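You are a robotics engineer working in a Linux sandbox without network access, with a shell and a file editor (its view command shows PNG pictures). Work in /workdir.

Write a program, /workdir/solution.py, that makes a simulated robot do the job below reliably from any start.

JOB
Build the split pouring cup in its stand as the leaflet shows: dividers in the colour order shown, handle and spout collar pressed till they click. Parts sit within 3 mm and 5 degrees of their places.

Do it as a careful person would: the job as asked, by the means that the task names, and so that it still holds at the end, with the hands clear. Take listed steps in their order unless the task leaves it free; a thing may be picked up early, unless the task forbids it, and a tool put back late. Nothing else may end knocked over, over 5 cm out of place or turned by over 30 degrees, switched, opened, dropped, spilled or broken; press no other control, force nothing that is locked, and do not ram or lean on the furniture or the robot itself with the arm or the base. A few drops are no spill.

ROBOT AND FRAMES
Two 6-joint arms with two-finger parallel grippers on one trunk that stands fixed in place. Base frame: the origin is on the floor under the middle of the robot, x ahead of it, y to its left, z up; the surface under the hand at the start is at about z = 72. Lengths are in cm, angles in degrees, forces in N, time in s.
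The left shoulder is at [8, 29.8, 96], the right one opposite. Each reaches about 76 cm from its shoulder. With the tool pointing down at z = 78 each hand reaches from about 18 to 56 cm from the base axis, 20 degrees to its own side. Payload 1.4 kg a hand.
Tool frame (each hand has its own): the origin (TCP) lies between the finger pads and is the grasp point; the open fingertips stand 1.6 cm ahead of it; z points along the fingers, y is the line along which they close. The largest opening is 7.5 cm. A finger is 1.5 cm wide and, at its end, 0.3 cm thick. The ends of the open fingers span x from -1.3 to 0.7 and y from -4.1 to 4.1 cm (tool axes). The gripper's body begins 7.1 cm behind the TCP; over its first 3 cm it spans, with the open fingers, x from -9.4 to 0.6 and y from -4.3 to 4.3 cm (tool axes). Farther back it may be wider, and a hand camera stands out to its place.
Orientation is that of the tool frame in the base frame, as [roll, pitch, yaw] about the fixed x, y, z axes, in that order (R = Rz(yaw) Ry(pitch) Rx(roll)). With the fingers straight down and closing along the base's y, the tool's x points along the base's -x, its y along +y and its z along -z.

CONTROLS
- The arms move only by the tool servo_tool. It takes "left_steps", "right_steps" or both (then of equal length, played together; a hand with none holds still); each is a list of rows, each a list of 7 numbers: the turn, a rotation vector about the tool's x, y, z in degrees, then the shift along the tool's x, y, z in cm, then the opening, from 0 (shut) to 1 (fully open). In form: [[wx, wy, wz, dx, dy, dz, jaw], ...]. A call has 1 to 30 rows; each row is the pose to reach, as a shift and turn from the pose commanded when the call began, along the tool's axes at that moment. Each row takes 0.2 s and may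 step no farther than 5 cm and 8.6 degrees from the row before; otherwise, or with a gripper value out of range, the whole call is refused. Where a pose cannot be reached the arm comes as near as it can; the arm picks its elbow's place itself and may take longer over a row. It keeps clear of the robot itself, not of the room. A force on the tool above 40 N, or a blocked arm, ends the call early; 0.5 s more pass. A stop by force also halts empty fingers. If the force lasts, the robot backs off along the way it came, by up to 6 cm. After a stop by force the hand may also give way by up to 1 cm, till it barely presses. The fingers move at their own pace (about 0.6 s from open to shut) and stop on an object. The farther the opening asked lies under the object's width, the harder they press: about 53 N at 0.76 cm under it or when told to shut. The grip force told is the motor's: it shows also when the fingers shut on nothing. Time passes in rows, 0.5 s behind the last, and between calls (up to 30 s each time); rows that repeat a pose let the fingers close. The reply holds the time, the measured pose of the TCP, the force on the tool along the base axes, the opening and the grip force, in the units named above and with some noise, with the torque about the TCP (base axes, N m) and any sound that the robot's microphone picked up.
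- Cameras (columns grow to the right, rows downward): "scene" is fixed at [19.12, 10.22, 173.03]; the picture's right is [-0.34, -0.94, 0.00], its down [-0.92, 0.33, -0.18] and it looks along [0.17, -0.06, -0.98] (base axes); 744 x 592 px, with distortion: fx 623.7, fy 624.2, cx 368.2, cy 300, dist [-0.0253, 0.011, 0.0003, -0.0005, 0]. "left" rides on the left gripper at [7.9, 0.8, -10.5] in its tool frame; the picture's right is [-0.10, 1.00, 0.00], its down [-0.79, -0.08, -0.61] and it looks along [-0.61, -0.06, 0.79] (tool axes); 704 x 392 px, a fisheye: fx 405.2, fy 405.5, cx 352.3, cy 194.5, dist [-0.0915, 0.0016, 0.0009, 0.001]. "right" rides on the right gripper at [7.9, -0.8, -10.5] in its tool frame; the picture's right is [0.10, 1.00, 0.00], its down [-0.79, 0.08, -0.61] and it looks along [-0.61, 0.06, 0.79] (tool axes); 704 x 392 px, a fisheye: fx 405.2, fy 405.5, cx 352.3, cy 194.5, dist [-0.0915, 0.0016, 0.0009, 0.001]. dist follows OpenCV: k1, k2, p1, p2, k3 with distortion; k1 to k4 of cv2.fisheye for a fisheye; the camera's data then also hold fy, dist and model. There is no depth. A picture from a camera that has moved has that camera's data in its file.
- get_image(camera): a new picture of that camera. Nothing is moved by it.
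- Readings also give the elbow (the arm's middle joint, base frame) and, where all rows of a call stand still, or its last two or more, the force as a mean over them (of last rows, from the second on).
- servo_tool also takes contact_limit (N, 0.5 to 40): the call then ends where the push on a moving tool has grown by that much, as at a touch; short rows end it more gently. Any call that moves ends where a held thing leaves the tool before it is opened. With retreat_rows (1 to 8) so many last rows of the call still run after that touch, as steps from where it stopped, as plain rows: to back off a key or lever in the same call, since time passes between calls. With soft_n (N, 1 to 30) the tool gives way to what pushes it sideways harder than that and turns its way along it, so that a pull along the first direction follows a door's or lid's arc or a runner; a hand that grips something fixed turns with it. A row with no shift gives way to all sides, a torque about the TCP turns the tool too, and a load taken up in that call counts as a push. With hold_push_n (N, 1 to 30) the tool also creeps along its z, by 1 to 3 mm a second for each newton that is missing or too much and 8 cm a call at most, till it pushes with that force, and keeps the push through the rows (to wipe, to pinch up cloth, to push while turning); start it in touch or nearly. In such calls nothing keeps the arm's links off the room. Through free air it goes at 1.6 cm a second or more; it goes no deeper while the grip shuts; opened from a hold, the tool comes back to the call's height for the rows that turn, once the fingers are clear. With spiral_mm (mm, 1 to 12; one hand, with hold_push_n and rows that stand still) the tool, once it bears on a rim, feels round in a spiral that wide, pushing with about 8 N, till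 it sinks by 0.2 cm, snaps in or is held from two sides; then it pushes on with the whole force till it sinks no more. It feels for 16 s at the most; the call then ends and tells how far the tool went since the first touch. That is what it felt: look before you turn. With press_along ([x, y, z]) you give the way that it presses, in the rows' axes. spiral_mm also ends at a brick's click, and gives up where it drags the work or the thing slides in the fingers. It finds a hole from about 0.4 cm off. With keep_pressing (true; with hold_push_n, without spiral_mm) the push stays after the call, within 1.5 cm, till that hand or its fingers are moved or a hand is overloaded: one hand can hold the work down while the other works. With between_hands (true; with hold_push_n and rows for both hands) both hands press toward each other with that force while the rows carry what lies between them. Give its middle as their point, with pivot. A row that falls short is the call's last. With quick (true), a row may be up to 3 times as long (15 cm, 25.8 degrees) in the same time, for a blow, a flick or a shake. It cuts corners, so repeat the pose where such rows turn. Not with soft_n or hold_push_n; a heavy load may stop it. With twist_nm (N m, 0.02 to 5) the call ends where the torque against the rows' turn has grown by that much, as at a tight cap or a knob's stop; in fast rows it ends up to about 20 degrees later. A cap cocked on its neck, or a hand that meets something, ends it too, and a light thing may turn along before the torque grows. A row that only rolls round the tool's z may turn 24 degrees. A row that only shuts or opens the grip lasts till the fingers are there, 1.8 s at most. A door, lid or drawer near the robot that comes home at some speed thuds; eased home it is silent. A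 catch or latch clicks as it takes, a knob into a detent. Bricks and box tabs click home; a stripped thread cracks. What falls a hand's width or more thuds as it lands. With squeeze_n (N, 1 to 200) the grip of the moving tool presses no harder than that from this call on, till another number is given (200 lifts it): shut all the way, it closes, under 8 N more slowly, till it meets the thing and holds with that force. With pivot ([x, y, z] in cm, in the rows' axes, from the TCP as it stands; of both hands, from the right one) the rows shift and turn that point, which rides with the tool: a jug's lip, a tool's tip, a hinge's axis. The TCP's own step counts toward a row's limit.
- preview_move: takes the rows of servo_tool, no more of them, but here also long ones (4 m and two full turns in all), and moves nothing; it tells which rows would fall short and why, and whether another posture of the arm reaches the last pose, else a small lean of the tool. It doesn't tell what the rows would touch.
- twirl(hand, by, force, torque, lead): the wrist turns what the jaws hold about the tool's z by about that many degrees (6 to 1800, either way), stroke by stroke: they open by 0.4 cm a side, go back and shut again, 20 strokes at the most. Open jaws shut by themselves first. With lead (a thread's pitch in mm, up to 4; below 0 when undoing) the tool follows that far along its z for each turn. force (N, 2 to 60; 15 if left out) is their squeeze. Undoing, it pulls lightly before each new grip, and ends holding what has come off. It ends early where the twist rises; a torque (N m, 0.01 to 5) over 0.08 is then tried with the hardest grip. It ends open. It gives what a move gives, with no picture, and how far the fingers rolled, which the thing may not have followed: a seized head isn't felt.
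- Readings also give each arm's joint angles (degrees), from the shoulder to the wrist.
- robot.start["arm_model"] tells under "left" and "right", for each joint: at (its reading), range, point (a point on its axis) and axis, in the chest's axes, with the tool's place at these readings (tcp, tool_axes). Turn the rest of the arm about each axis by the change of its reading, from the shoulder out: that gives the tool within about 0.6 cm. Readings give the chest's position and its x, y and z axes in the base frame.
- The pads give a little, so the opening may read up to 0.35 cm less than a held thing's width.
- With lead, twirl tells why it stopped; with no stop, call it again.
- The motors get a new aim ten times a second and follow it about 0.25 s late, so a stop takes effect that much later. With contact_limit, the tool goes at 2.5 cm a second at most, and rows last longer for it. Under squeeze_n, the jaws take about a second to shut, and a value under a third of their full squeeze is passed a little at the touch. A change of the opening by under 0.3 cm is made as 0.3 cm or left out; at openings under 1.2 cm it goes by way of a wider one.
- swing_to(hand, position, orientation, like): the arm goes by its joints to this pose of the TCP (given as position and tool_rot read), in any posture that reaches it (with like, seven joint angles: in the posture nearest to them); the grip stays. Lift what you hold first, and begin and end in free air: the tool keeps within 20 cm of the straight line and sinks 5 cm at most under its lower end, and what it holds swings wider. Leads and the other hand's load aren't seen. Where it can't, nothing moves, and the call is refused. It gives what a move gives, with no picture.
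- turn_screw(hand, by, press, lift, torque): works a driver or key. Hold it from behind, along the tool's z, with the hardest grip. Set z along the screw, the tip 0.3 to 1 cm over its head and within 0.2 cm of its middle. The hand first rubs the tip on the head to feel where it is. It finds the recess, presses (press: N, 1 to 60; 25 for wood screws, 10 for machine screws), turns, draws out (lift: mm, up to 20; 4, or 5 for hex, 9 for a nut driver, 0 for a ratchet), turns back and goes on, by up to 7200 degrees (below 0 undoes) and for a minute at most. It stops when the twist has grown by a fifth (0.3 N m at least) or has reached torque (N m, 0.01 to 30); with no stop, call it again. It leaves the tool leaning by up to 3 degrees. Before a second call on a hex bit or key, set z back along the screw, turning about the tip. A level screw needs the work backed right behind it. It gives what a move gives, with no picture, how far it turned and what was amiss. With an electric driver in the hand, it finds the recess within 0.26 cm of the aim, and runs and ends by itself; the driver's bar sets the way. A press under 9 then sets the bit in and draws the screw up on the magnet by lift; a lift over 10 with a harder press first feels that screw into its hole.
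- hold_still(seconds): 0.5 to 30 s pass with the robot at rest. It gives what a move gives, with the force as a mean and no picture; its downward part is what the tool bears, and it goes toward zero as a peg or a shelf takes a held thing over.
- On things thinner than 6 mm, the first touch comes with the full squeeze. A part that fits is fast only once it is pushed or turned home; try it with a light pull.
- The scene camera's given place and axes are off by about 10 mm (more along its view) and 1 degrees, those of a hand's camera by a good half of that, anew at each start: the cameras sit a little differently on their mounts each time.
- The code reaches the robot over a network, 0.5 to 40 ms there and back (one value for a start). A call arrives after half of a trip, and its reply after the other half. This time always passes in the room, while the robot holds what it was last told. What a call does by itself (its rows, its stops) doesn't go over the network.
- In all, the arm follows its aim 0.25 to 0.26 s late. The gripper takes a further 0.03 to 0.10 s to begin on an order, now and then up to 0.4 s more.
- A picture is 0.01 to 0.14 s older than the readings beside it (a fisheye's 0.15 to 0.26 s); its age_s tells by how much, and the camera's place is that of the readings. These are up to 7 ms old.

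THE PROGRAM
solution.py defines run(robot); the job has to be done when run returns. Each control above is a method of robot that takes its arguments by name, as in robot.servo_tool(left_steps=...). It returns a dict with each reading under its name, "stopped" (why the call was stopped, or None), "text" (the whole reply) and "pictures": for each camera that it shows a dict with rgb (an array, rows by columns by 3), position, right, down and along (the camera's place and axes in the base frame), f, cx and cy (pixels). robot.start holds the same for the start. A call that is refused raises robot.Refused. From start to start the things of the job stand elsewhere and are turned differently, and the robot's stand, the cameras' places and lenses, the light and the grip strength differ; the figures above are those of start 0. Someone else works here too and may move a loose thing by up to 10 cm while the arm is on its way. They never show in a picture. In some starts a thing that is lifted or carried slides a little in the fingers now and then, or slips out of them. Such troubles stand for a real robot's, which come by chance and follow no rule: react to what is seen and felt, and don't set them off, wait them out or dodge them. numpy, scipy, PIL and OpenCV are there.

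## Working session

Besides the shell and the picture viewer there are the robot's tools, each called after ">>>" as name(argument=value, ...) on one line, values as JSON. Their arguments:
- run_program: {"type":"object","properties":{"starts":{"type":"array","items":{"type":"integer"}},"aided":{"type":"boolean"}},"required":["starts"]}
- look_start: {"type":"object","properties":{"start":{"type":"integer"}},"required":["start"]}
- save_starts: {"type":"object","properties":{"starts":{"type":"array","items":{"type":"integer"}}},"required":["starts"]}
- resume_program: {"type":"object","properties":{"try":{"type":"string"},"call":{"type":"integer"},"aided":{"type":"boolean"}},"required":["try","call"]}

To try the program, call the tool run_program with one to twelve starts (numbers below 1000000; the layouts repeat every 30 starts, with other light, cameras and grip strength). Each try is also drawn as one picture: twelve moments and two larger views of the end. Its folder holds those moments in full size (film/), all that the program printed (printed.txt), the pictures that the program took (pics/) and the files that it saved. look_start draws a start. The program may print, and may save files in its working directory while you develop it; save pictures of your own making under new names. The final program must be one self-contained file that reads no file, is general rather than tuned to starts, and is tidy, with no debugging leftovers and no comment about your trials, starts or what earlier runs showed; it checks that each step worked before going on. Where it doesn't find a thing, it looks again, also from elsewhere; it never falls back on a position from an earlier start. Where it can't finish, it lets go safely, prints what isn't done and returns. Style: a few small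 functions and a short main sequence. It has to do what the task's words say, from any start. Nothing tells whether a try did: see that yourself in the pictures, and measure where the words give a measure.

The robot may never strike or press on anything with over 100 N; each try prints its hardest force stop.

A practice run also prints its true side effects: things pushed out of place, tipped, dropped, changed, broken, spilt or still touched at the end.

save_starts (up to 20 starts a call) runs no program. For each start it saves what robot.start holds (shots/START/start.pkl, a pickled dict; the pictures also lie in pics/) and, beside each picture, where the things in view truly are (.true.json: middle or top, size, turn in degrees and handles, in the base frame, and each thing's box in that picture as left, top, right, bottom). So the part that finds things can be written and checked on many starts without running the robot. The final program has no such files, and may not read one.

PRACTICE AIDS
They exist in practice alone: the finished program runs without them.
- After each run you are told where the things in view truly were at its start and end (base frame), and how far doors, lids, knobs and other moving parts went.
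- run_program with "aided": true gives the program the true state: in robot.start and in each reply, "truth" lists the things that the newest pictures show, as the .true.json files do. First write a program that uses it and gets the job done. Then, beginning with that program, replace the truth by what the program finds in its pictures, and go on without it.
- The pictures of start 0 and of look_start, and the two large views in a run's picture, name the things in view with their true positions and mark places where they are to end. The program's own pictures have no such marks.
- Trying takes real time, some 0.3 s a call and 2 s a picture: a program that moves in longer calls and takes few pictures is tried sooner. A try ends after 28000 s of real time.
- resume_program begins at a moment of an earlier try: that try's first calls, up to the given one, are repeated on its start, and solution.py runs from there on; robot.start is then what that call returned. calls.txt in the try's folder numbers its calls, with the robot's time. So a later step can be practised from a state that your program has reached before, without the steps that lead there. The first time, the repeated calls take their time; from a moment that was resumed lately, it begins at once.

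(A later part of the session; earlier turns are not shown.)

```bash
cd /workdir; cat src/f_survey.py src/g_plan.py
```

```text
# ---------------------------------------------------------------- finding things

FLIP = turned(2, 180)
PARS = {'body': 0.45, 'leaflet': 0.45}  # the score of a fit that says neither yes nor no, if not 0.3


class Guess:
    """A place where a thing may stand, either way round, and what the pictures say to it."""

    def __init__(self, name, shape, T):
        self.shape, self.T, self.par = shape, T, PARS.get(name, 0.3)
        self.voters, self.sightings = set(), {}
        self.possible = np.array([[1], [name != 'leaflet']])  # the leaflet faces the parts
        self.totals = np.zeros((2, 2))  # for either way round: the edge points that bear it out, and all in view

    @property
    def ways(self):
        """How much speaks for either way round."""
        return self.totals @ (1, -0.27)

    @property
    def evidence(self):
        return self.totals[self.ways.argmax()] @ (1, -self.par)

    def covers(self, T):
        return any(norm(twist_of(inv(self.T) @ way) / np.repeat((2.5, 8), 3)) < 1 for way in (T, T @ FLIP))

    def weigh(self, bench, picture):
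        view, self.sightings[picture] = bench.view(picture), []
        if len(picture.visible(self.shape, view[1] @ self.T, view[2])) > 40:
            ways = [(T, bench.doubt(picture, T) + spread((0.6, 0.6, 0.2), (0.3, 0.3, 2))) for T in (self.T, self.T @ FLIP)]
            first = [locate(self.shape, [view], T, cov, 2) for T, cov in ways]
            second = [fit(self.shape, [view], T, cov, other.T @ FLIP) for (T, cov), other in zip(ways, first[::-1])]
            self.sightings[picture] = [max(pair, key=self.worth) for pair in zip(first, second)]
            self.totals += self.possible * [(found.support, found.count) for found in self.sightings[picture]]

    def worth(self, found):
        return found.support - self.par * found.count

    def good(self):
        """The pictures that bear it out the better way round, with their sightings; the clearest comes last."""
        seen = [(picture, both[self.ways.argmax()]) for picture, both in self.sightings.items() if both]
        return sorted((pair for pair in seen if pair[1].score > self.par + 0.04), key=lambda pair: self.worth(pair[1]))


def propose(bench, name, shape, picture, region, guesses):
    """Adds to the guesses what a search of the picture brings up."""
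    for found in search(shape, bench.view(picture), *region)[:3]:
        T = pose((*apply(found.T, shape.centre * (0, 0, 1))[:2], LEVELS[name]), (0, 0, yaw_of(found.T)))
        if found.score > 0.25 and clearance([(shape, T[None])], bench.things())[0] > -1:
            if not any(guess.covers(T) for guess in guesses):
                guesses.append(Guess(name, shape, T))
            for guess in guesses:
                guess.voters |= {picture} if guess.covers(T) else set()


def find(bench, name, album, near, radius, yaws=range(0, 360, 8)):
    """Looks for a thing on the table until pictures agree on its place and on which way round it stands."""
    shape, guesses, searched, best = bench.ensemble(name), [], [], None
    for attempt in range(len(album) + 9):
        fresh = [picture for picture in album if picture not in searched]
        if best and attempt % 4 < 3:
            fresh = [picture for picture, _ in best.good()[::-1] if picture in fresh and len(best.voters) < 2]
            fresh = fresh or [bench.glance(shape, best.T)]
        fresh = fresh or [bench.glance(PATCH, pose((*near[:2] + bench.random.uniform(-1, 1, 2) * (radius - 14), TABLE)))]
        album += [] if fresh[0] in album else fresh
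        searched.append(fresh[0])
        propose(bench, name, shape, fresh[0], (near, radius, np.array(yaws)), guesses)
        for guess, picture in itertools.product(guesses, album):
            if picture not in guess.sightings:
                guess.weigh(bench, picture)
        best = max((guess for guess in guesses if guess.evidence > 30), key=lambda guess: guess.evidence, default=None)
        print(name, attempt, len(album), [round(g.evidence) for g in guesses], best and (len(best.voters), round(np.ptp(best.ways))))
        if best and (len(best.voters) > 1 or attempt > 5) and best.evidence > 100 and np.ptp(best.ways) > 30:
            bench.put(name, best.T)
            return bench.record(name, best.good())
    raise Trouble(f'the {name} is not to be found')


def tally(picture, to_camera, blockers, spots):
    """For five groups of points, how well each shows each of the five colours."""
    points = apply(to_camera, spots.reshape(-1, 3))
    pixels = picture.project(points)
    seen = np.isin(np.arange(len(points)), picture.unhidden(points, [*picture.blockers, *blockers])) & (points[:, 2] > 1)
    matches = [cv2.remap(picture.likeness(tint), np.float32(pixels)[None], None, cv2.INTER_LINEAR)[0] * seen
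               for tint in TINTS.values()]
    return np.reshape(matches, (5, 5, -1)).mean(2).T


def colours(bench, name, album, spots):
    """The colours at five groups of points on a thing, from as many pictures as it takes to be sure."""
    shape, counts = bench.ensemble(name), np.zeros((5, 5))
    for attempt in range(len(album) + 6):
        guess = bench.place(name)
        picture = album[attempt] if attempt < len(album) else bench.glance(shape, guess)
        view = bench.view(picture, name, *bench.children(name))
        found = locate(shape, [view], guess, bench.doubt(picture, guess) + spread(0.4, 1))
        if found.score > 0.4:
            counts += tally(*view[:1], view[1] @ found.T, view[2], spots)
        ranked = sorted(itertools.permutations(range(5)), key=lambda order: -counts[range(5), order].sum())
        print(name, attempt, found.score.round(2), counts[range(5), ranked[0]], counts[range(5), ranked[0]].sum() - counts[range(5), ranked[1]].sum())
        if counts[range(5), ranked[0]].sum() > counts[range(5), ranked[1]].sum() + 1:
            return [list(TINTS)[k] for k in ranked[0]]
    raise Trouble(f'the colours of the {name} cannot be made out')


def mark_out(bench):
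    """Keeps clear of all that lies behind the leaflet, and of nothing else that is unseen."""
    stand = bench.ground = bench.place('stand')
    depth = apply(inv(stand) @ bench.place('leaflet'), SHAPES['leaflet'].corners)[:, 1].max()
    bench.furniture, bench.unseen = FURNITURE + [(HALF_SPACE, stand @ pose((0, depth, 0)))], []


def survey(bench):
    """Finds everything on the table. Gives the order of the dividers that the leaflet shows."""
    album, bench.unseen = [arm.picture for arm in bench.arms], UNSEEN
    for arm in bench.arms:
        arm.swing(REST)
        arm.set_jaw(1.0)
    for k, aim in enumerate(((50, 20), (50, 0), (68, 25), (66, 5), (62, 5), (62, -12))):
        album.insert(k, bench.peer(bench.arms[k % 2], [(PATCH, pose((*aim, TABLE)))], reach=(38, 60)))
    middle = np.array((58, 12))
    for name, T in zip([*TINTS, 'handle'], [*SLOTS, POST]):
        bench.put(name, T, 'holder')
    find(bench, 'holder', album, middle, 32)
    bench.homes = dict(zip(colours(bench, 'holder', album, apply(np.array(SLOTS), TAB)), SLOTS), handle=POST)
    for name, T in bench.homes.items():
        bench.put(name, T, 'holder')
    T = bench.place('holder')
    find(bench, 'leaflet', album, apply(T, (0, 28, 0)), 24, yaw_of(T) + np.arange(-36, 37, 4))
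    for name in ('collar', 'body'):
        find(bench, name, album, middle, 32)
    T = bench.place('leaflet')
    find(bench, 'stand', album, apply(T, (0, -13, 0)), 20, yaw_of(T) + np.arange(-16, 17, 4))
    mark_out(bench)
    return colours(bench, 'leaflet', album, SWATCHES)
# ---------------------------------------------------------------- grasps

class Grasp:
    """A grasp on a top edge: the tool's pose on the part, and its pose before the closing fingers swing the part in line."""

    def __init__(self, point, yaw, lean, depth, thickness, opening, swing=0, cost=0):
        T = turned(2, yaw) @ turned(1, 180 - lean)
        tips = apply(T, [(0.67, 0, 1.6), (-0.29, 0, 1.6)])
        T[:3, 3] = (0, 0, -depth - tips[:, 2].min()) - tips.mean(0) * (0.5, 0.5, 0)
        self.T, self.take = pose(point) @ T, pose(point, (0, 0, swing)) @ T
        self.thickness, self.opening = thickness, min(opening + abs(swing) / 20, OPENING)
        self.cost = cost + abs(lean - 10) / 8 + abs(swing) / 3


def grasps(points, yaw, depth, thickness, opening, swings=(0,), cost=0, leans=range(-36, 77, 4)):
    return [Grasp(point, yaw + flip, lean, depth, thickness, opening, swing, cost)
            for point, flip, lean, swing in itertools.product(points, (0, 180), leans, swings)]


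STEEP = (40, 45, 50, 55, 58, 61, 64, 67, 70, 73, 76)
COLLAR_ENDS = grasps([(x, 0.4, 2.3) for x in (-6.13, 6.13)], 90, 1.1, 0.23, 1.4)
COLLAR_FRONT = grasps([(x, -2.82, 2.3) for x in (-3, -1, 1, 3)], 0, 1.1, 0.23, 1.2, cost=1)
COLLAR_WINGS = [grasp for side in (-1, 1) for grasp in grasps(
    [(3 * side, 5.05, 2.62)], -35 * side, 0.7, 0.25, 1.4, (0, -20, 20), 14, np.arange(44, 57, 1.5))]
GRASPS = {
    'body': grasps([(x, 0, 8.5) for x in (-5.87, 5.87)], 90, 2.3, 0.25, 1.7)
    + grasps([(x, y, 8.5) for x in (-5.87, 5.87) for y in (-0.8, 0.8)], 90, 1.3, 0.25, 1.6, (0, -14, 14, -26, 26), 2, STEEP)
    + grasps([(x, 0, 8.5) for x in (-3, 0, 3)], 0, 1.8, 5.4, OPENING, cost=1)
    + grasps([(x, 0, 8.5) for x in (-3.5, 3.5)], 0, 1.3, 5.4, OPENING, (-15, 15), 2, STEEP),
    'collar': COLLAR_ENDS + COLLAR_FRONT + COLLAR_WINGS,
    'handle': grasps([(0, -1.9, 3.5)], 90, 1.1, 1.6, 2.8) + grasps([(0, -2.3, 3.5)], 90, 1.1, 1.6, 2.8, cost=4),
    **dict.fromkeys(TINTS, grasps([(0, 0, 9.9)], 90, 1.8, 0.3, 1.4, leans=range(-36, 77, 2))
                    + grasps([(0, 0, 9.9)], 0, 1.4, 2.6, 3.8, cost=8, leans=range(-36, 77, 2))),
}
LIFTS = {'body': 4.5, 'collar': 4.5, 'handle': 4.5, **dict.fromkeys(TINTS, 4.5)}
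BACK_OFF = 4.0


def approach(places, grips, lift):
    """Tool poses at the grasp, backed off from it, and with the part lifted."""
    tools = places @ grips
    return np.stack([tools, tools @ raised(-BACK_OFF), raised(lift) @ tools], -3)


def room(bench, arm, name, place, grips, opening, lift):
    """For each grip, by how much the arm has room to take or leave the part at this place."""
    links = chain(arm.base, arm.solve(approach(place, grips, lift)).reshape(-1, 6))
    obstacles = bench.things(name) + FURNITURE + [(SHAPES[name], place)]
    obstacles += bench.other(arm).bulk() if bench.other(arm).held else []
    parts = [(HAND, links[-1]), (FOREARM_SHAPE, links[2]), (WRIST_SHAPE, links[3])]
    spare = np.minimum(clearance([(fingers(opening), links[-1])], obstacles, 1.0) - 0.1, clearance(parts, obstacles, 2.0) - 0.6)
    return spare.reshape(-1, 3).min(1)


def blindness(bench, arm, name, grips):
    """For each grip, how little the hand's camera sees just before it of what the part sits in: from 0 to 1."""
    subject = bench.seats[name][0] or name
    cameras = bench.place(name) @ grips @ raised(-BACK_OFF) @ arm.mount
    counts = [len(arm.picture.visible(SHAPES[subject], T)) for T in inv(cameras) @ bench.place(subject)]
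    return (1 - np.array(counts) / 75).clip(0)


def stages(bench, name):
    """Free places on the table, turned every way, and how much room each leaves."""
    shape = SHAPES[name]
    x, y, yaw = np.random.default_rng(0).uniform((*GROUND[0], 0), (*GROUND[1], 360), (30000, 3)).T
    places = pose(np.c_[x, y, 0 * x]) @ turned(2, yaw)
    corners = apply(places, shape.corners)[..., :2]
    places = bench.ground @ places[((corners > GROUND[0]) & (corners < GROUND[1])).all((1, 2))]
    places[:, 2, 3] = TABLE - shape.corners[:, 2].min() * (name not in LEVELS)
    spare = clearance([(shape, places)], bench.things(name), 2.5)
    return places[spare > 1][:1200], spare[spare > 1][:1200]


def plan(bench, name, goal, lift):
    """The arm and the grasp to take the part with, and where to set it down on the way if it needs another grasp."""
    places, spare = stages(bench, name) if name in LEVELS else ([], [])
    places, crowding = np.array([bench.place(name), goal, *places]), 2 * (2.5 - np.r_[2.5, 2.5, spare])
    lifts = np.r_[LIFTS[name], lift, np.full(len(places) - 2, LIFTS[name])]
    choice = GRASPS[name]
    grips = [np.array([g.take for g in choice])] + [np.array([g.T for g in choice])] * len(places)
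    openings = np.array([g.opening for g in choice])
    ease = np.array([[slack(arm.solve(approach(*stop))).min(1) for arm in bench.arms] for stop in zip(places, grips, lifts)])
    costs = (15 - ease).clip(0) ** 2 / 14 + 5 * (3 - ease).clip(0) + [g.cost / 2 + 5 for g in choice] + crowding[:, None, None]
    costs[ease < -1] = np.inf
    for arm, grasp in bench.tried:
        costs[:, bench.arms.index(arm)] += 2 * (norm(twist_of(inv(grasp.T) @ grips[1]) / np.repeat((2, 8), 3), axis=1) < 1)
    flat, checked = costs.reshape(len(places), -1), set()
    while True:
        togo = [np.where(np.arange(len(places)) == 1, 0, np.inf)]  # with at most 0, 1, 2... more grasps
        for _ in range(4):
            togo.append(np.minimum(togo[-1], (flat + (flat + togo[-1][:, None])[1:].min(0)).min(1)))
        if togo[-1][0] == np.inf:
            raise Trouble(f'no grasp brings the {name} to its place')
        route = [(0, None)]
        while route[-1][0] != 1:
            total = (flat[route[-1][0]] + flat + togo[-1 - len(route)][:, None])[1:]
            stop, option = np.unravel_index(total.argmin(), total.shape)
            route.append((stop + 1, option))
        unchecked = {stop for stop, _ in route} - checked
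        if not unchecked:
            stop, option = route[1]
            return bench.arms[option // len(choice)], choice[option % len(choice)], places[stop] if stop > 1 else None
        checked |= unchecked
        for stop, side, opening in itertools.product(unchecked, (0, 1), set(openings)):
            some = np.flatnonzero((costs[stop, side] < np.inf) & (openings == opening))
            if len(some):
                spare = room(bench, bench.arms[side], name, places[stop], grips[stop][some], opening, lifts[stop])
                costs[stop, side, some] += np.where(spare > 0, 6 * (0.4 - spare).clip(0), np.inf)
                costs[stop, side, some] += 0 if stop else 40 * blindness(bench, bench.arms[side], name, grips[0][some])


def handiest(bench, arm, name, choice):
    """The best of these grasps to take hold of the part where it sits, or None."""
    place, grips = bench.place(name), np.array([grasp.T for grasp in choice])
    ease = slack(arm.solve(approach(place, grips, 0))).min(1)
    usable = (ease > 2) & (room(bench, arm, name, place, grips, choice[0].opening, 0) > 0)
    costs = (14 - ease).clip(0) / 2 + [grasp.cost + abs(grasp.T[0, 3]) for grasp in choice]
    return choice[np.where(usable, costs, np.inf).argmin()] if usable.any() else None
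```

```bash
cd /workdir; cat src/h_handle.py; cat dev/sim.py
```

```text
# ---------------------------------------------------------------- handling

HOOK = [  # a corner of the collar: how far it stands out in x and y, how high; the collar's tilts about x and y
    (0.55, 0.55, 1.3, 6, 5), (0.55, 0.55, 0.2, 6, 5), (0.55, -0.35, 0.2, 6, 5), (0.55, -0.3, 0.25, 3, 5),
    (0.55, -0.1, 0.15, 0, 5), (-0.5, 0, 0.15, 0, 5), (-0.5, 0, 0.15, 0, 2.5), (-0.4, 0, 0.15, 0, 0), (0, 0, -0.3, 0, 0)]
NUDGES = (0, 0, 0), (0, 0, 0), (0.15, 0.04, 0), (-0.15, 0.04, 0)  # for the tries at a seat


def check_place(bench, name):
    """Looks whether a thing still stands where it stood, and finds it anew if not."""
    T = bench.place(name)
    if not any(bench.sight(bench.glance(SHAPES[name], T, (20, 45)), name, 0.5, 2) for _ in range(2)):
        find_again(bench, name)


def find_again(bench, name):
    T, shape = bench.place(name), bench.ensemble(name)
    size = shape.radius + 8
    bench.unseen = [(Shape([box(-size, size, -size, size, 0, shape.corners[:, 2].max())], step=20), T)]
    del bench.seats[name]
    try:
        find(bench, name, [bench.glance(PATCH, T) for _ in range(2)], T[:3, 3], 16)
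    finally:
        bench.seats.setdefault(name, (None, T))
        bench.unseen, bench.refound = [], name


def aim(bench, arm, name):
    """From just before the grasp, finds the part in the hand's own picture."""
    picture, (parent, seat) = bench.look(arm), bench.seats[name]
    least = 0.3 if bench.refound == bench.root(name) or name == 'collar' else 0.48
    if parent is None or name in LEVELS:
        return bench.sight(picture, name, 0.4, 2, least)
    found = bench.compare(picture, name, parent, seat, spread(0.12, (1, 2, 0.2) if name in TINTS else (2.5, 1.5, 1.5)), least)
    if found:
        bench.put(name, seat @ moved(found[0]), parent)
    return found


def reach_in(arm, T):
    """Brings the open fingers in to the pose T, a little at a time. Tells whether nothing stood in their way."""
    arm.settle(T @ raised(-BACK_OFF), 0.15)
    for stop in T @ raised(np.linspace(-BACK_OFF, 0, 5)[1:]):
        arm.coax(stop, pace=0.6)
        if norm((arm.tool - stop)[:3, 3]) > 0.75:
            return False
    return True


def seize(bench, arm, name, grasp):
    """Closes the fingers on the part."""
    arm.grasp = grasp
    arm.set_jaw(grasp.opening)
    bench.make_room(arm, arm.solve(approach(bench.place(name), grasp.take, LIFTS[name])))
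    bench.travel(arm, arm.solve(bench.place(name) @ grasp.take @ raised(-BACK_OFF)))
    if not aim(bench, arm, name):
        find_again(bench, bench.root(name))
        raise Trouble(f'the {name} was not where it had been')
    T = bench.place(name) @ grasp.take
    bench.tried.append((arm, grasp))
    if reach_in(arm, T):
        arm.set_jaw(0, squeeze_n=20 if grasp.thickness > 2 else 200)
        if not arm.empty and arm.width < grasp.thickness + 0.3:
            arm.held, arm.grip, arm.mishaps = name, grasp.T, 0
            return
        arm.set_jaw(max(grasp.opening, min(arm.width + 0.8, OPENING)))
    arm.line(T @ raised(-BACK_OFF), 0.8, free=False)
    raise Trouble(f'the fingers did not get the {name}')


def pick(bench, arm, name, grasp):
    seize(bench, arm, name, grasp)
    del bench.seats[name]
    arm.line(raised(LIFTS[name]) @ arm.tool, free=False)
    bench.check_hold(arm)


def release(bench, arm, T, parent=None):
    """Lets go of the part, which is taken to stay at the pose T on its parent, and backs off."""
    bench.put(arm.held, T, parent)
    arm.held = None
    arm.line(arm.tool, free=False)
    arm.set_jaw(arm.grasp.opening)
    arm.line(arm.tool @ raised(-BACK_OFF), free=False)


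def set_down(bench, arm, place):
    """Stands the held part on the table."""
    bench.make_room(arm, arm.solve(approach(place, arm.grip, LIFTS[arm.held])))
    bench.travel(arm, arm.solve(raised(LIFTS[arm.held]) @ place @ arm.grip))
    bench.check_hold(arm)
    arm.settle(raised(1.2) @ place @ arm.grip, 0.2)
    arm.line(raised(-0.7) @ place @ arm.grip, 0.6, free=False)
    T = arm.tool @ inv(arm.grip)
    release(bench, arm, pose((*T[:2, 3], place[2, 3]), (0, 0, yaw_of(T))))


def miss(bench, arm, target, seat):
    """The twist by which the held part is off its seat."""
    return twist_of(inv(bench.place(target) @ seat) @ arm.tool @ inv(arm.grip))


def hook(arm, home, first):
    """Offsets from the collar's seat that hang a corner over the rim, then bring down its short side and its long one."""
    def offsets(corner):
        return np.array([pose(corner * (6 + x, 2.7 + y, 0) + (0, 0, z), (-roll * corner[1], pitch * corner[0], 0))
                         @ pose(-corner * (6, 2.7, 0)) for x, y, z, roll, pitch in HOOK])

    ways = [offsets(np.array((-1 if arm.grip[0, 3] > 0 else 1, side, 0))) for side in (first, -first)]
    return max(ways, key=lambda way: min(slack(arm.solve(home @ way @ arm.grip)).min(), 4))


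def insert(bench, arm, target, seat):
    """Lines the held part up over its seat, as the other hand sees it, and lowers it in."""
    def goal(height, back=0.0):
        return bench.place(target) @ pose((0, -back * (arm.held in ('body', 'handle')), 0)) @ raised(height) @ seat @ arm.grip

    entry = 2.5 if target == 'holder' else ENTRIES[arm.held]
    bench.make_room(arm, arm.solve(goal(np.array([0, entry / 2, entry]))))
    bench.travel(arm, max(arm.solve(goal(entry + np.array([3.5, 2.7, 1.9]), 1.2)), key=lambda joints: min(slack(joints), 6)))
    for attempt in range(4):
        arm.settle(goal(entry + 0.8 + (arm.held == 'collar'), 1.2), 0.2, inv(arm.grip)[:3, 3])
        bench.check_hold(arm)
        busy = arm.bulk(arm.solve(goal(0)))
        bench.observe(arm, target, busy, 2)
        print('  seen', miss(bench, arm, target, seat))
        if arm.held == 'collar':
            way = hook(arm, bench.place(target) @ seat, 1 if attempt % 2 else -1)
        else:
            arm.settle(goal(entry + 0.5, 0.24), 0.07, inv(arm.grip)[:3, 3])
            bench.observe(arm, target, busy, 0)
            print('  seen', miss(bench, arm, target, seat))
            way = raised(np.r_[entry + 0.3, entry - 0.4, np.linspace(entry - 1.2, -0.3, 2 + int(entry / 1.7))])
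        home = bench.place(target) @ seat @ pose(NUDGES[attempt])
        arm.settle(home @ way[0] @ arm.grip, 0.07, inv(arm.grip)[:3, 3])
        for offset in way[1:]:
            arm.coax(home @ offset @ arm.grip, inv(arm.grip)[:3, 3])
            print('  down', twist_of(offset), miss(bench, arm, target, seat))
            if miss(bench, arm, target, seat)[2] > max(offset[2, 3], 0) + (0.55 if arm.held == 'collar' else 0.8):
                break
        if miss(bench, arm, target, seat)[2] < 0.45:
            return
        arm.line(raised(0.8) @ arm.tool, 0.6, free=False)
        arm.line(goal(entry + 1.2), free=False)
    raise Trouble(f'the {arm.held} does not go into the {target}')


def press(arms, way, points):
    """The hands press at these points, harder and harder, until it clicks or their fingers begin to give."""
    stances = [(arm, arm.joints, arm.width, arm.bearing(arm.joints, way, point)) for arm, point in zip(arms, points)]
    force, done = 0, any(arm.clicked for arm in arms)
    while not done and force < 36 / len(arms):
        force += 3 / len(arms)
        for arm, joints, width, newton in stances:
            done |= bool(arm.follow(arm.joints[None], free=False, extra=force * newton + 0.1 * (joints - arm.joints)))
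            done |= arm.clicked or arm.width > width + 0.05
            print('  press', arm.side, force, twist_of(inv(arm.forward(joints)) @ arm.tool), arm.width, arm.clicked)
    for share, (arm, joints, _, newton) in itertools.product((0.6, 0.3, 0), stances):
        arm.follow(joints[None], free=False, extra=share * force * newton)
    return any(arm.clicked for arm in arms)


def click_handle(bench, arm):
    """Presses along a line from the fingers into the foot of the body, which would tip over otherwise."""
    place, grip = bench.place('body'), apply(HANDLE_SEAT @ arm.grip, (0, 0, 0.8))
    return press([arm], place[:3, :3] @ ((0, -1.6, 0) - grip) / grip[2], [apply(place, grip + (0, 0.6, 0))])


def click_collar(bench, arm):
    """Presses through the collar's middle. If one end is too weak a hold, the other hand takes the far end or the front."""
    place, down, helper = bench.place('body') @ COLLAR_SEAT, np.array((0, 0, -1)), bench.other(arm)
    if press([arm], down, [place[:3, 3]]):
        return True
    bench.put('collar', COLLAR_SEAT, 'body')
    grasp = handiest(bench, helper, 'collar', [g for g in COLLAR_ENDS if g.T[0, 3] * arm.grip[0, 3] < 0])
    if grasp is None:
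        release(bench, arm, COLLAR_SEAT, 'body')
        grasp = handiest(bench, helper, 'collar', COLLAR_FRONT)
    if grasp is None:
        return False
    seize(bench, helper, 'collar', grasp)
    hands = [hand for hand in bench.arms if hand.held]
    return press(hands, down, [apply(place, hand.grip[:3, 3] * 0.8 * (len(hands) > 1)) for hand in hands])


def seated(bench, eye, name, target, seat):
    """Looks whether the part sits in its place, and notes where it sits if not."""
    for count in (1, 2):
        found = bench.measure(eye, name, target, seat, spread(0.3, 2), count)
        print('  result', name, twist_of(inv(seat) @ found))
        if (abs(twist_of(inv(seat) @ found)) < (0.45, 0.7, 0.45, 5, 5, 5)).all():
            return True
    bench.put(name, found, target)
    return False


def assemble(bench, arm, target, seat):
    """Fits the held part to its seat and lets go. Tells whether it is home."""
    name = arm.held
    insert(bench, arm, target, seat)
    click = {'handle': click_handle, 'collar': click_collar}.get(name)
    clicked = click and click(bench, arm)
    for hand in bench.arms:
        if hand.held:
            release(bench, hand, seat, target)
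    return clicked if click else seated(bench, bench.other(arm), name, target, seat)


def fetch(bench, name, goal):
    """Picks the part up. Gives the arm that holds it, or None if it was set down again for another grasp."""
    check_place(bench, bench.root(name))
    arm, grasp, stage = plan(bench, name, goal, ENTRIES[name] + 3.5)
    print('plan', name, arm.side, twist_of(grasp.take), stage is not None and twist_of(stage))
    pick(bench, arm, name, grasp)
    return arm if stage is None else set_down(bench, arm, stage)


def put_aside(bench, arm):
    """Stands the held part on the nearest free place that the arm reaches."""
    places = stages(bench, arm.held)[0]
    places = places[slack(arm.solve(approach(places, arm.grip, LIFTS[arm.held]))).min(1) > 4]
    for place in places[np.argsort(norm(twist_of(inv(arm.tool) @ places @ arm.grip) / np.repeat((1, 6), 3), axis=1))]:
        if room(bench, arm, arm.held, place, arm.grip[None], arm.grasp.opening, LIFTS[arm.held])[0] > 0.2:
            return set_down(bench, arm, place)
    raise Trouble(f'there is no place to set the {arm.held} down')


def put_back(bench, arm):
    """Returns the held part to the holder if it came from there, else to the table."""
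    if arm.held not in bench.homes:
        return put_aside(bench, arm)
    insert(bench, arm, 'holder', bench.homes[arm.held])
    release(bench, arm, bench.homes[arm.held], 'holder')


def find_dropped(bench, arm, target, seat):
    """Looks for a part that has slipped out: in a seat under the hand, else on the table."""
    name, T, arm.held = arm.held, arm.tool @ inv(arm.grip), None
    bench.put(name, T)
    arm.set_jaw(arm.grasp.opening)
    arm.line(arm.tool @ raised(-BACK_OFF), free=False)
    for parent, place in ((target, seat), ('holder', bench.homes.get(name))):
        if place is not None and norm((bench.place(parent) @ place - T)[:2, 3]) < 2:
            with contextlib.suppress(Trouble):
                bench.put(name, place, parent)
                return bench.put(name, bench.measure(arm, name, parent, place, spread(0.4, 3), 2), parent)
    if name not in LEVELS:
        raise Failure(f'the {name} has fallen where the fingers cannot take it')
    bench.put(name, pose((*T[:2, 3], TABLE)))
    find_again(bench, name)


def recover(bench, target, seat):
    """After a mishap: finds a part that has slipped out, leaves one that is in its seat, or makes sure of the target."""
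    for arm in bench.arms:
        if arm.held and (arm.held in bench.seats or arm.clicked):
            release(bench, arm, seat, target)
        elif arm.held and arm.empty:
            find_dropped(bench, arm, target, seat)
        elif arm.held:
            arm.mishaps += 1
            if slack(arm.solve(raised(2) @ arm.tool)) > 0:
                arm.line(raised(2) @ arm.tool, free=False)
            check_place(bench, bench.root(target))
            if arm.mishaps > (arm.held in bench.homes):
                put_back(bench, arm)


def install(bench, name, target, seat):
    """Brings a part to its seat, by way of the table if it needs another grasp."""
    bench.tried = []
    for arm in bench.arms:
        arm.clicked = False
    for _ in range(14):
        try:
            holding = [arm for arm in bench.arms if arm.held]
            arm = holding[0] if holding else fetch(bench, name, bench.place(target) @ seat)
            if arm and assemble(bench, arm, target, seat):
                return
        except Trouble as trouble:
            print('TROUBLE', trouble)
            with contextlib.suppress(Trouble):
                recover(bench, target, seat)
            if any(arm.clicked for arm in bench.arms):
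                return
    raise Failure(f'the {name} could not be brought to its place')


def withdraw(bench):
    """Sets down whatever is still held and takes the hands away."""
    for arm, let_go in itertools.product(bench.arms, (put_back, put_aside)):
        with contextlib.suppress(Trouble):
            if arm.held:
                let_go(bench, arm)
    for arm in bench.arms:
        with contextlib.suppress(Trouble):
            bench.travel(arm, REST)


def run(robot):
    bench, fitted = Bench(robot), []
    try:
        dividers = [(colour, 'body', groove) for colour, groove in zip(survey(bench), GROOVES)]
        for name, target, seat in [('body', 'stand', BODY_SEAT), *dividers,
                                   ('handle', 'body', HANDLE_SEAT), ('collar', 'body', COLLAR_SEAT)]:
            install(bench, name, target, seat)
            fitted.append(name)
    except (Trouble, Failure, robot.Refused) as trouble:
        print(f'Not fitted: {", ".join(name for name in ENTRIES if name not in fitted)} ({trouble}).')
    withdraw(bench)
exec(open('/workdir/dev/env.py').read())
import builtins,traceback
_LOGF=open('log.txt','w'); _TR=open('trace.txt','w')
def print(*a,**k):
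    builtins.print(*a,**k,file=_LOGF,flush=True)
    if a and isinstance(a[0],str) and a[0].startswith(('TROUBLE','total','Not ')): builtins.print(*a,**k)
LOG=[]; VERB=[1]; NAMES={id(v):k for k,v in SHAPES.items()}; PICS=[]; QUIET=[0]
_locate=locate
def locate(shape,views,guess,cov,tries=4):
    f=_locate(shape,views,guess,cov,tries); n=NAMES.get(id(shape))
    if n and not QUIET[0]:
        for p,tc,bl in views:
            k=len(LOG); LOG.append(dict(name=n,data=p.data,T=tc@f.T,guess=tc@guess,cov=cov,own=[(s.solids,T) for s,T in p.blockers],bl=[(s.solids,T) for s,T in bl if s is not shape],score=f.score,nv=len(views)))
            old=p.blockers; p.blockers=old+list(bl); cv2.imwrite('f%03d_%s.jpg'%(k,n),overlay(p,[(shape,tc@f.T)],text='%d %.2f'%(f.support,f.score),m=25)); p.blockers=old
        if VERB[0]: print('   f%03d <%d> %s %s %d %.2f'%(k,CALLS[0],p.arm.side[0],n,f.support,f.score),twist_of(inv(guess)@f.T))
    return f
_find=find
def find(b,n,*a,**k):
    QUIET[0]+=1
    try: r=_find(b,n,*a,**k); print('found',n,twist_of(b.place(n))); return r
    finally: QUIET[0]-=1
_init=Picture.__init__
def _pinit(self,data,arm): _init(self,data,arm); self.data={k:v for k,v in data.items()}
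Picture.__init__=_pinit
CALLS=[0]; TRUTH={}
class Spy:
    def __init__(self,r): self.r=r; self.start=r.start
    def __getattr__(self,n):
        f=getattr(self.r,n)
        if not callable(f) or n=='Refused': return f
        def g(**kw):
            rep=f(**kw); CALLS[0]+=1
            for t in rep.get('truth') or []: TRUTH[t['name']]=t
            txt=rep.get('text','')
            if n=='servo_tool':
                sd='left' if 'left_steps' in kw else 'right'; rows=kw[sd+'_steps']
                builtins.print(CALLS[0],sd[0],len(rows),'t %.1f'%rep['t'],np.array(rep[sd+'_position']),np.array(rep[sd+'_tool_rot']),'w',rep[sd+'_width'],'jaw %.2f'%(rows[-1][6]*7.5),'g',rep[sd+'_grip_force'],'F',rep[sd+'_contact_force'],rep['stopped'] or '',file=_TR,flush=True)
            for l in txt.split('\n'):
                if not l.startswith(('stops so far','t:','left_','right_','chest','truth','left joints','right joints')) and l.strip() and n!='get_image': print('   <%d>'%CALLS[0],l[:300])
            return rep
        return g
def save(b,tag):
    st=dict(seats=b.seats,calls=CALLS[0],hist=[(n,[(b.arms.index(a),r,s) for a,r,s in t]) for n,t in b.history],
        arms=[{k:v for k,v in a.__dict__.items() if k not in('robot','picture','grasp')}|{'pic':a.picture.data,'gr':getattr(a,'grasp',None) and a.grasp.__dict__} for a in b.arms],
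        shapes={k:[(s.solids,T) for s,T in getattr(b,k)] for k in ('furniture','unseen')},
        extra={k:v for k,v in b.__dict__.items() if k not in('arms','seats','history','tracks','robot','furniture','unseen','tried')})
    pickle.dump(st,open('ck%d_%s.pkl'%(CALLS[0],tag),'wb')); print('== checkpoint',tag,'call',CALLS[0],'%.0f s'%(time.time()-T0))
T0=time.time()
def restore(robot,f):
    st=pickle.load(open(f,'rb')); b=Bench.__new__(Bench); b.arms=[]; CALLS[0]=st['calls']
    for d in st['arms']:
        a=Arm.__new__(Arm); a.clicked=False; a.mishaps=0; a.__dict__.update(d); a.robot=robot; a.grasp=Grasp.__new__(Grasp); a.grasp.__dict__.update(d.get('gr') or {'opening':1.4}); a.picture=Picture(d['pic'],a); a.picture.blockers=[(fingers(round(a.width,1)),inv(a.mount)),(PALM,inv(a.mount))]; b.arms.append(a)
    for k,v in st['shapes'].items(): setattr(b,k,[(Shape(s,step=5 if np.ptp(s[0],axis=0).max()<100 else 400),T) for s,T in v])
    b.refound=None; b.tried=[]; b.homes=dict(zip(('teal','blue','red','yellow','purple'),SLOTS),handle=POST); b.__dict__.update(st['extra']); b.seats=st['seats']; b.history=[(n,[(b.arms[a],r,s) for a,r,s in t]) for n,t in st['hist']]; b.tracks={n:[] for n in b.seats}|{n:t for n,t in b.history if n in b.seats and not b.seats[n][0]}; b.ground=getattr(b,'ground',b.place('stand') if 'stand' in b.seats else None); return b
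MOVES=[]
_follow=Arm.follow
def _f(self,path,free=True,extra=0.,**o):
    rec=dict(call=CALLS[0],side=self.side,free=free,goal=path[-1]-self.offsets,before=self.reading,cmd0=self.command,held=self.held,n=len(path),sag=np.zeros(6))
    try: return _follow(self,path,free,extra,**o)
    finally: MOVES.append(rec|dict(cmd=self.command,after=self.reading))
Arm.follow=_f
def dump(): pickle.dump(LOG[-150:],open('log.pkl','wb')); pickle.dump(MOVES,open('moves.pkl','wb'))
_install=install
def install(b,name,*a):
    save(b,name); return _install(b,name,*a)
_run=run
def run(robot):
    try: _run(Spy(robot))
    finally: dump(); print('total %.0f s, %d calls'%(time.time()-T0,CALLS[0]))
_assemble=assemble
def assemble(b,arm,*a):
    save(b,arm.held+'_picked'); return _assemble(b,arm,*a)
def resume(f,body):
    def run(robot):
        try: body(restore(Spy(robot),'/workdir/runs/'+f))
        finally: dump(); print('total %.0f s, %d calls'%(time.time()-T0,CALLS[0]))
    return run

_recover=recover
def recover(b,*a):
    save(b,'trouble'); return _recover(b,*a)
```

```bash
cd /workdir; grep -n "checkpoint collar_picked" runs/061_start221/log.txt; awk '/checkpoint collar_picked/{f=1} f' runs/061_start221/log.txt | head -110 | cut -c1-200
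```

```text
231:== checkpoint collar_picked call 585 1785 s
== checkpoint collar_picked call 585 1785 s
   f106 <591> l collar 115 0.48 [ 0.08  0.16 -0.11  0.13 -1.19 -1.25]
   f107 <593> r body 84 0.67 [-0.29 -0.52 -0.21  0.14 -0.12  0.22]
   f108 <593> r collar 116 0.31 [-0.05  0.13 -1.45 -1.44  0.47  3.52]
   f109 <596> r body 136 0.68 [-0.32 -0.42  0.11 -0.09 -0.31 -0.28]
   f110 <596> r collar 148 0.46 [ 0.19  0.52 -0.17 -0.31  0.02  0.72]
  seen [ 0.35  0.51  1.73 -1.47  0.11 -0.25]
  down [-0.59 -0.59  1.    6.   -5.    0.  ] [-0.66 -0.47  1.27  6.31 -4.88 -0.02]
  down [-0.59  0.31  1.    6.   -5.    0.  ] [-0.63  0.45  1.29  6.52 -4.9  -0.  ]
  down [-0.58  0.28  0.91  3.   -5.    0.  ] [-0.65  0.47  1.24  3.46 -4.93  0.06]
  down [-0.57  0.1   0.67  0.   -5.    0.  ] [-0.7   0.22  0.91  0.49 -4.79 -0.05]
  down [ 0.48  0.    0.67  0.   -5.    0.  ] [ 0.4   0.14  0.92  0.5  -4.78  0.2 ]
  down [ 0.49  0.    0.41  0.   -2.5   0.  ] [ 0.42  0.2   0.75  0.59 -2.37  0.11]
  down [0.4  0.   0.15 0.   0.   0.  ] [ 0.37  0.11  0.43  0.23  0.08 -0.  ]
  down [ 0.   0.  -0.3  0.   0.   0. ] [-0.05  0.6   0.41  1.53  0.22 -0.05]
  press left 3.0 [-0.   -0.07 -0.    0.01  0.   -0.04] 0.45 False
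  press left 6.0 [ 0.24 -0.25  0.05  0.28  0.19 -0.28] 0.45 False
  press left 9.0 [ 0.49 -0.37  0.06  0.51  0.77 -0.68] 0.45 False
  press left 12.0 [ 0.84 -0.5   0.1   0.94  1.21 -1.51] 0.45 False
  press left 15.0 [ 1.01 -0.69  0.19  1.45  1.33 -2.28] 0.45 False
   <652> stopped in row 6 (left hand): the arm was blocked; the commanded pose is now the measured one
  press left 18.0 [-0.12 -0.23 -0.07  0.99 -1.22 -1.72] 0.45 False
   f111 <664> r collar 26 0.20 [-0.24  0.43 -1.46 -0.58 -0.55  1.11]
stand 0 2 [3] None
stand 1 2 [3, 2] None
stand 2 3 [13, 11, 15, -65, -26] None
stand 3 4 [18, 23, 25, -81, -39, -69, -13] None
stand 4 5 [35, 35, 43, -89, -49, -79, -11, -49] (3, 18)
stand 5 6 [59, 67, 74, -113, -59, -78, 19, -67] (4, 28)
stand 6 7 [64, 72, 84, -143, -75, -106, 24, -59] (5, 31)
stand 7 8 [77, 88, 94, -151, -83, -131, 36, -73] (6, 30)
stand 8 9 [66, 70, 77, -189, -96, -158, 18, -107] (6, 25)
stand 9 10 [88, 96, 100, -201, -95, -163, 42, -85] (7, 22)
stand 10 11 [122, 129, 134, -220, -106, -159, 75, -96, -202] (8, 31)
found stand [  62.71   -6.58   71.65   -0.     -0.   -134.04]
TROUBLE the collar was not where it had been
== checkpoint trouble call 694 2102 s
   f112 <698> r stand 155 0.44 [ 0.45  0.2   0.45  0.6  -0.27  0.05]
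plan collar right [  6.13  -0.13   2.77 -98.86  98.86  44.01] False
   f113 <705> r collar 41 0.15 [ 2.23 -0.23 -0.28 -0.23 -0.46 -4.31]
stand 0 2 [16] None
stand 1 2 [16, 4] None
stand 2 3 [34, 18] (3, 4)
stand 3 4 [43, 20] (4, 10)
stand 4 5 [53, 20, 41, -98] (4, 24)
stand 5 6 [51, 12, 37, -129, -83] (5, 25)
stand 6 7 [59, 15, 43, -164, -103, -39] (6, 28)
stand 7 8 [72, 9, 66, -174, -121, -60, -136] (7, 19)
stand 8 9 [89, 15, 79, -201, -149, -49, -161, -150] (8, 24)
stand 9 10 [92, 7, 74, -212, -172, -44, -178, -149] (9, 26)
stand 10 11 [106, 13, 88, -224, -203, -44, -191, -156, -100] (10, 25)
TROUBLE the stand is not to be found
== checkpoint trouble call 734 2256 s
   f114 <737> r stand 123 0.37 [-0.07 -0.05 -0.07 -0.18 -0.29  0.02]
plan collar right [  6.13  -0.13   2.77 -98.86  98.86  44.01] False
   f115 <742> r collar 42 0.15 [ 2.13 -0.91 -0.79  1.43 -1.67  0.98]
stand 0 2 [30] None
stand 1 2 [30] None
stand 2 3 [47, -39] (3, 12)
stand 3 4 [52, -65] (4, 18)
stand 4 5 [43, -92] (5, 14)
stand 5 6 [60, -115] (6, 26)
stand 6 7 [57, -134] (7, 19)
stand 7 8 [69, -155, -112] (8, 17)
stand 8 9 [85, -181, -132, -33] (9, 13)
stand 9 10 [82, -226, -151, -39] (10, 7)
stand 10 11 [88, -239, -171, -47, 51, -237] (11, 11)
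TROUBLE the stand is not to be found
== checkpoint trouble call 772 2397 s
   f116 <775> r stand 156 0.46 [-0.28 -0.1  -0.1  -0.53  0.5  -0.58]
plan collar right [  6.13  -0.13   2.77 -98.86  98.86  44.01] False
   f117 <780> r collar 50 0.17 [ 2.47 -1.31 -0.89  1.6  -2.   -2.71]
stand 0 2 [20, -32] None
stand 1 2 [20, -32, -26] None
stand 2 3 [34, -31, -39] (3, 2)
stand 3 4 [52, -69, -43] (4, 9)
stand 4 5 [68, -76, -54, -73] (5, 23)
stand 5 6 [63, -94, -88, -105] (5, 32)
stand 6 7 [71, -157, -106, -143] (6, 30)
stand 7 8 [110, -205, -116, -154, 110] (7, 39)
found stand [  62.68   -7.27   71.97   -0.     -0.   -134.69]
TROUBLE the collar was not where it had been
== checkpoint trouble call 808 2512 s
   f118 <813> r stand 120 0.42 [-0.1  -0.52  0.26  0.09  0.09  0.7 ]
plan collar right [  6.13  -0.13   2.77 -98.86  98.86  44.01] False
   f119 <819> r collar 46 0.18 [ 1.36 -0.79 -1.2  -0.03 -0.96  0.17]
stand 0 2 [28] None
stand 1 2 [28] None
stand 2 3 [32] (3, 20)
stand 3 4 [42] (4, 12)
stand 4 5 [66] (5, 29)
stand 5 6 [61, -60] (6, 28)
stand 6 7 [88, -60, 66] (7, 42)
stand 7 8 [90, -71, 65, -189] (8, 34)
stand 8 9 [97, -76, 66, -215] (9, 34)
stand 9 10 [116, -80, 83, -263] (10, 43)
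found stand [62.26 -7.22 71.98  0.    0.   45.17]
TROUBLE the collar was not where it had been
== checkpoint trouble call 844 2638 s
   f120 <847> r stand 131 0.37 [ 0.02  0.27 -0.82  0.    0.6   1.08]
plan collar right [ -6.13   0.89   2.82 101.5  101.5  -41.01] False
   f121 <852> r collar 54 0.12 [-1.03  1.06  0.93  0.08 -1.01  0.4 ]
stand 0 2 [-28, 2] None
stand 1 2 [-28, 2] None
stand 2 3 [-35, 2, -25, -54] None
stand 3 4 [-45, 10, -46, -59] None
stand 4 5 [-80, 32, -77, -117, -54] (5, 12)
stand 5 6 [-134, 33, -135, -145, -72] (6, 13)
stand 6 7 [-151, 42, -195, -145, -97] (7, 3)
stand 7 8 [-172, 58, -226, -157, -113, 57] (8, 5)
```

```bash
cd /workdir; python dev/mf.py 061_start221 106 108 109 110 111 113; ls runs/061_start221 | grep -v "^f[0-9]" | head -60; cat dev/env.py dev/mf.py dev/pics.py
```

```text
calls.txt
ck1021_trouble.pkl
ck1052_trouble.pkl
ck1100_trouble.pkl
ck140_yellow.pkl
ck158_yellow_picked.pkl
ck18_body.pkl
ck206_purple.pkl
ck222_purple_picked.pkl
ck281_teal.pkl
ck300_teal_picked.pkl
ck343_red.pkl
ck360_red_picked.pkl
ck41_body_picked.pkl
ck440_handle.pkl
ck459_handle_picked.pkl
ck501_collar.pkl
ck585_collar_picked.pkl
ck694_trouble.pkl
ck734_trouble.pkl
ck772_trouble.pkl
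ck808_trouble.pkl
ck81_blue.pkl
ck844_trouble.pkl
ck884_trouble.pkl
ck924_trouble.pkl
ck960_trouble.pkl
ck992_trouble.pkl
ck99_blue_picked.pkl
film
film.png
log.pkl
log.txt
moves.pkl
pics
printed.txt
solution.py
trace.txt
import sys,glob,pickle,json,time,os
for _f in sorted(glob.glob('/workdir/src/*.py')): exec(compile(open(_f).read(),_f,'exec'))
np.set_printoptions(precision=2,suppress=True,linewidth=170)
def load(s): return pickle.load(open(f'/workdir/shots/{s}/start.pkl','rb'))
def true(s):
    t={}
    for c in ['scene','left','right']:
        for th in json.load(open(f'/workdir/shots/{s}/pics/000_{c}.true.json'))['things']: t[th['name']]=th
    return t
def truthT(th): return pose(th['centre'],[0,0,th['yaw']])
def zoom(p,bx,k,gam=1):
    x0,y0,x1,y1=bx; M=np.array([[k,0,-k*x0],[0,k,-k*y0]],float)
    im=cv2.warpAffine(np.uint8(p.rgb[...,::-1]),M,(int((x1-x0)*k),int((y1-y0)*k)),flags=cv2.INTER_CUBIC)
    return np.ascontiguousarray((255*(im/255.)**gam).astype(np.uint8))
def overlay(p,items,size=(630,480),bx=None,gam=.7,dots=True,text=None,grid=False,m=12):
    if bx is None:
        uv=np.vstack([p.project(apply(T,sh.points)) for sh,T in items]); bx=np.r_[np.clip(uv.min(0)-m,0,p.size-30),np.clip(uv.max(0)+m,30,p.size)]
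    bx=np.array(bx,float); k=min(size[0]/(bx[2]-bx[0]),size[1]/(bx[3]-bx[1])); im=zoom(p,bx,k,gam)
    for j,(sh,T) in enumerate(items):
        i=p.visible(sh,T,items[:j]+items[j+1:])
        if len(i)<1 or not dots: continue
        uv,n=p.outline(sh,T,i); off,w=p.edges(uv,n,2,p.likeness(sh.tint),p.sides(sh,T,i)); g=(w*np.exp(-.5*(off/.8)**2)).max(1)
        for a,nn,ww in zip(uv,n,g):
            a=(a-bx[:2])*k; tt=nn[::-1]*[1,-1]; col=(0,255,0) if ww>.25 else (0,0,255)
            cv2.line(im,tuple(np.round((a-tt*2)*16).astype(int)),tuple(np.round((a+tt*2)*16).astype(int)),col,1,cv2.LINE_AA,4)
    if grid:
        for x in range(int(bx[0]//20+1)*20,int(bx[2]),20): cv2.line(im,(int((x-bx[0])*k),0),(int((x-bx[0])*k),6),(0,255,255),1); cv2.putText(im,str(x),(int((x-bx[0])*k)-12,18),0,.4,(0,255,255),1)
        for y in range(int(bx[1]//20+1)*20,int(bx[3]),20): cv2.line(im,(0,int((y-bx[1])*k)),(6,int((y-bx[1])*k)),(0,255,255),1); cv2.putText(im,str(y),(8,int((y-bx[1])*k)+4),0,.4,(0,255,255),1)
    if text: cv2.putText(im,text,(3,im.shape[0]-5),0,.5,(0,255,255),1)
    return im
def tile(ims,out='/workdir/v/a.png',cols=3):
    h=max(i.shape[0] for i in ims);w=max(i.shape[1] for i in ims)
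    ims=[cv2.copyMakeBorder(i,0,h-i.shape[0]+2,0,w-i.shape[1]+2,0) for i in ims]
    while len(ims)%cols: ims.append(ims[0]*0)
    cv2.imwrite(out,np.vstack([np.hstack(ims[i:i+cols]) for i in range(0,len(ims),cols)]))
def bundle(make,par,free,views,tint=None,reaches=(6,5,4,3,3,2,2),sd=.25,step=.3,verbose=True,pcov=None):
    """views: list of [picture,T] or [picture,T,blockers]; fits the free dimensions and every pose"""
    par=dict(par)
    for R in reaches:
        sh=Shape(make(**par),tint,step); dP=[]
        def attach(sh):
            S=sh.solids; out=[]
            A=np.array([s[a] for s in S for a in range(len(s)) for b in range(a)]);B=np.array([s[b] for s in S for a in range(len(s)) for b in range(a)])
            L=norm(B-A,axis=1)+1e-9; D=(B-A)/L[:,None]; t=((sh.points[:,None]-A)*D).sum(2); d=norm(sh.points[:,None]-A-t[...,None]*D,axis=2)+(t<0)+(t>L)+(1-abs(sh.ways@D.T))
            j=d.argmin(1); return j,(t[np.arange(len(j)),j]/L[j])[:,None]
        j,t=attach(sh)
        for f in free:
            S=make(**{**par,f:par[f]+.01}); A=np.array([s[a] for s in S for a in range(len(s)) for b in range(a)]);B=np.array([s[b] for s in S for a in range(len(s)) for b in range(a)])
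            dP.append(A[j]+(B[j]-A[j])*t-sh.points)
        nv=len(views); rows=[];O=[];W=[]
        for k,v in enumerate(views):
            p,T=v[:2]; bl=v[2] if len(v)>2 else (); i=p.visible(sh,T,bl); uv,n=p.outline(sh,T,i); Jp,off,w=linearise(p,sh,T,bl,R)
            Jm=np.zeros((len(Jp),len(free)+6*nv)); Jm[:,len(free)+6*k:][:,:6]=Jp
            if len(i)>=4:
                for a,d in enumerate(dP): Jm[:,a]=((p.project(apply(T,sh.points[i]+d[i]))-uv)*n).sum(1)/.01
            rows.append(Jm);O.append(off);W.append(w)
        Jm=np.vstack(rows);off=np.vstack(O);w=np.vstack(W); x=np.zeros(Jm.shape[1]); P=np.diag([1/sd**2]*len(free)+[3,3,3,.5,.5,.5]*nv)
        b0=np.zeros(len(x))
        for k,(m,c) in (pcov or {}).items():
            o=len(free)+6*k; P[o:o+6,o:o+6]=inv(c); b0[o:o+6]=inv(c)@twist_of(inv(views[k][1])@m)
        for wd in np.array([.5,.45,.4,.35,.3,.3,.3,.3])*R+.1:
            pull=w*np.exp(-.5*((off-(Jm@x)[:,None])/wd)**2); sh_=pull/(pull.sum(1,keepdims=True)+.3)/wd**2
            H=Jm.T@(Jm*sh_.sum(1)[:,None])+P; x=np.linalg.solve(H,Jm.T@(sh_*off).sum(1)+b0)
        for a,f in enumerate(free): par[f]+=x[a]
        for k,v in enumerate(views): v[1]=v[1]@moved(x[len(free)+6*k:][:6])
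    s=np.sqrt(np.diag(inv(H)))
    if verbose: print(' '.join('%s=%.2f(%.2f)'%(f,par[f],s[j]) for j,f in enumerate(free)),'score',pull.max(1).mean().round(3))
    return par
OFF={'body':('split cup body',[0,.65,-4.25]),'collar':('spout collar',[0,-1.6,-1.4]),'stand':('cup stand',[0,0,-1.9]),'holder':('divider holder',[0,0,-4.1]),'leaflet':('split cup leaflet',[0,-9.6,-13.3])}
def offline(s):
    t=true(s); b=Bench.__new__(Bench); b.arms=[]; b.seats={};b.tracks={};b.history=[];b.furniture=list(FURNITURE);b.unseen=[];b.refound=None;b.tried=[];b.homes={};b.random=np.random.default_rng(0)
    for side in ('left','right'):
        a=Arm.__new__(Arm); a.side=side; a.base=np.array([6,30 if side=='left' else -30,96]); a.offsets=np.zeros(6); a.held=None; a.width=1.; a.reading=REST*1.; a.mount=MOUNTS[side]; b.arms.append(a)
        a.picture=Picture(load(s)['pictures'][side],a); a.picture.blockers=[(fingers(1.),inv(a.mount)),(PALM,inv(a.mount))]
    for n,(k,o) in OFF.items():
        if k in t: b.put(n,truthT(t[k])@pose(o))
    if 'stand' not in b.seats: b.put('stand',pose((65.5,12,72.2),(0,0,-90)))
    if 'leaflet' not in b.seats: b.put('leaflet',b.place('stand')@pose((0,9,0)))
    for c,T in zip(('teal','blue','red','yellow','purple','handle'),SLOTS+[POST]): b.put(c,T,'holder')
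    mark_out(b); return b
ORDER=('blue','yellow','purple','teal','red')
import sys,glob,cv2,numpy as np
d=sys.argv[1]; ims=[]
for k in sys.argv[2:]:
    im=cv2.imread(glob.glob('/workdir/runs/%s/f%03d_*.jpg'%(d,int(k)))[0]); im=cv2.copyMakeBorder(im,0,482-im.shape[0],0,632-im.shape[1],0); cv2.putText(im,k,(3,15),0,.5,(0,255,255),1); ims.append(im)
while len(ims)%3: ims.append(ims[0]*0)
cv2.imwrite('/workdir/v/a.png',np.vstack([np.hstack(ims[i:i+3]) for i in range(0,len(ims),3)]))
import sys,glob,cv2,numpy as np
d=sys.argv[1]; fs=[f for f in sorted(glob.glob('/workdir/runs/%s/pics/*.png'%d)) if 'scene' not in f][int(sys.argv[2]):int(sys.argv[3])]; ims=[]
for f in fs:
    im=cv2.resize(cv2.imread(f),None,fx=.75,fy=.75,interpolation=cv2.INTER_AREA); cv2.putText(im,f.split('/')[-1][:-4],(3,15),0,.5,(0,255,255),1); ims.append(im)
while len(ims)%3: ims.append(ims[0]*0)
cv2.imwrite('/workdir/v/%s.png'%(sys.argv[4] if len(sys.argv)>4 else 'a'),np.vstack([np.hstack(ims[i:i+3]) for i in range(0,len(ims),3)]))
```

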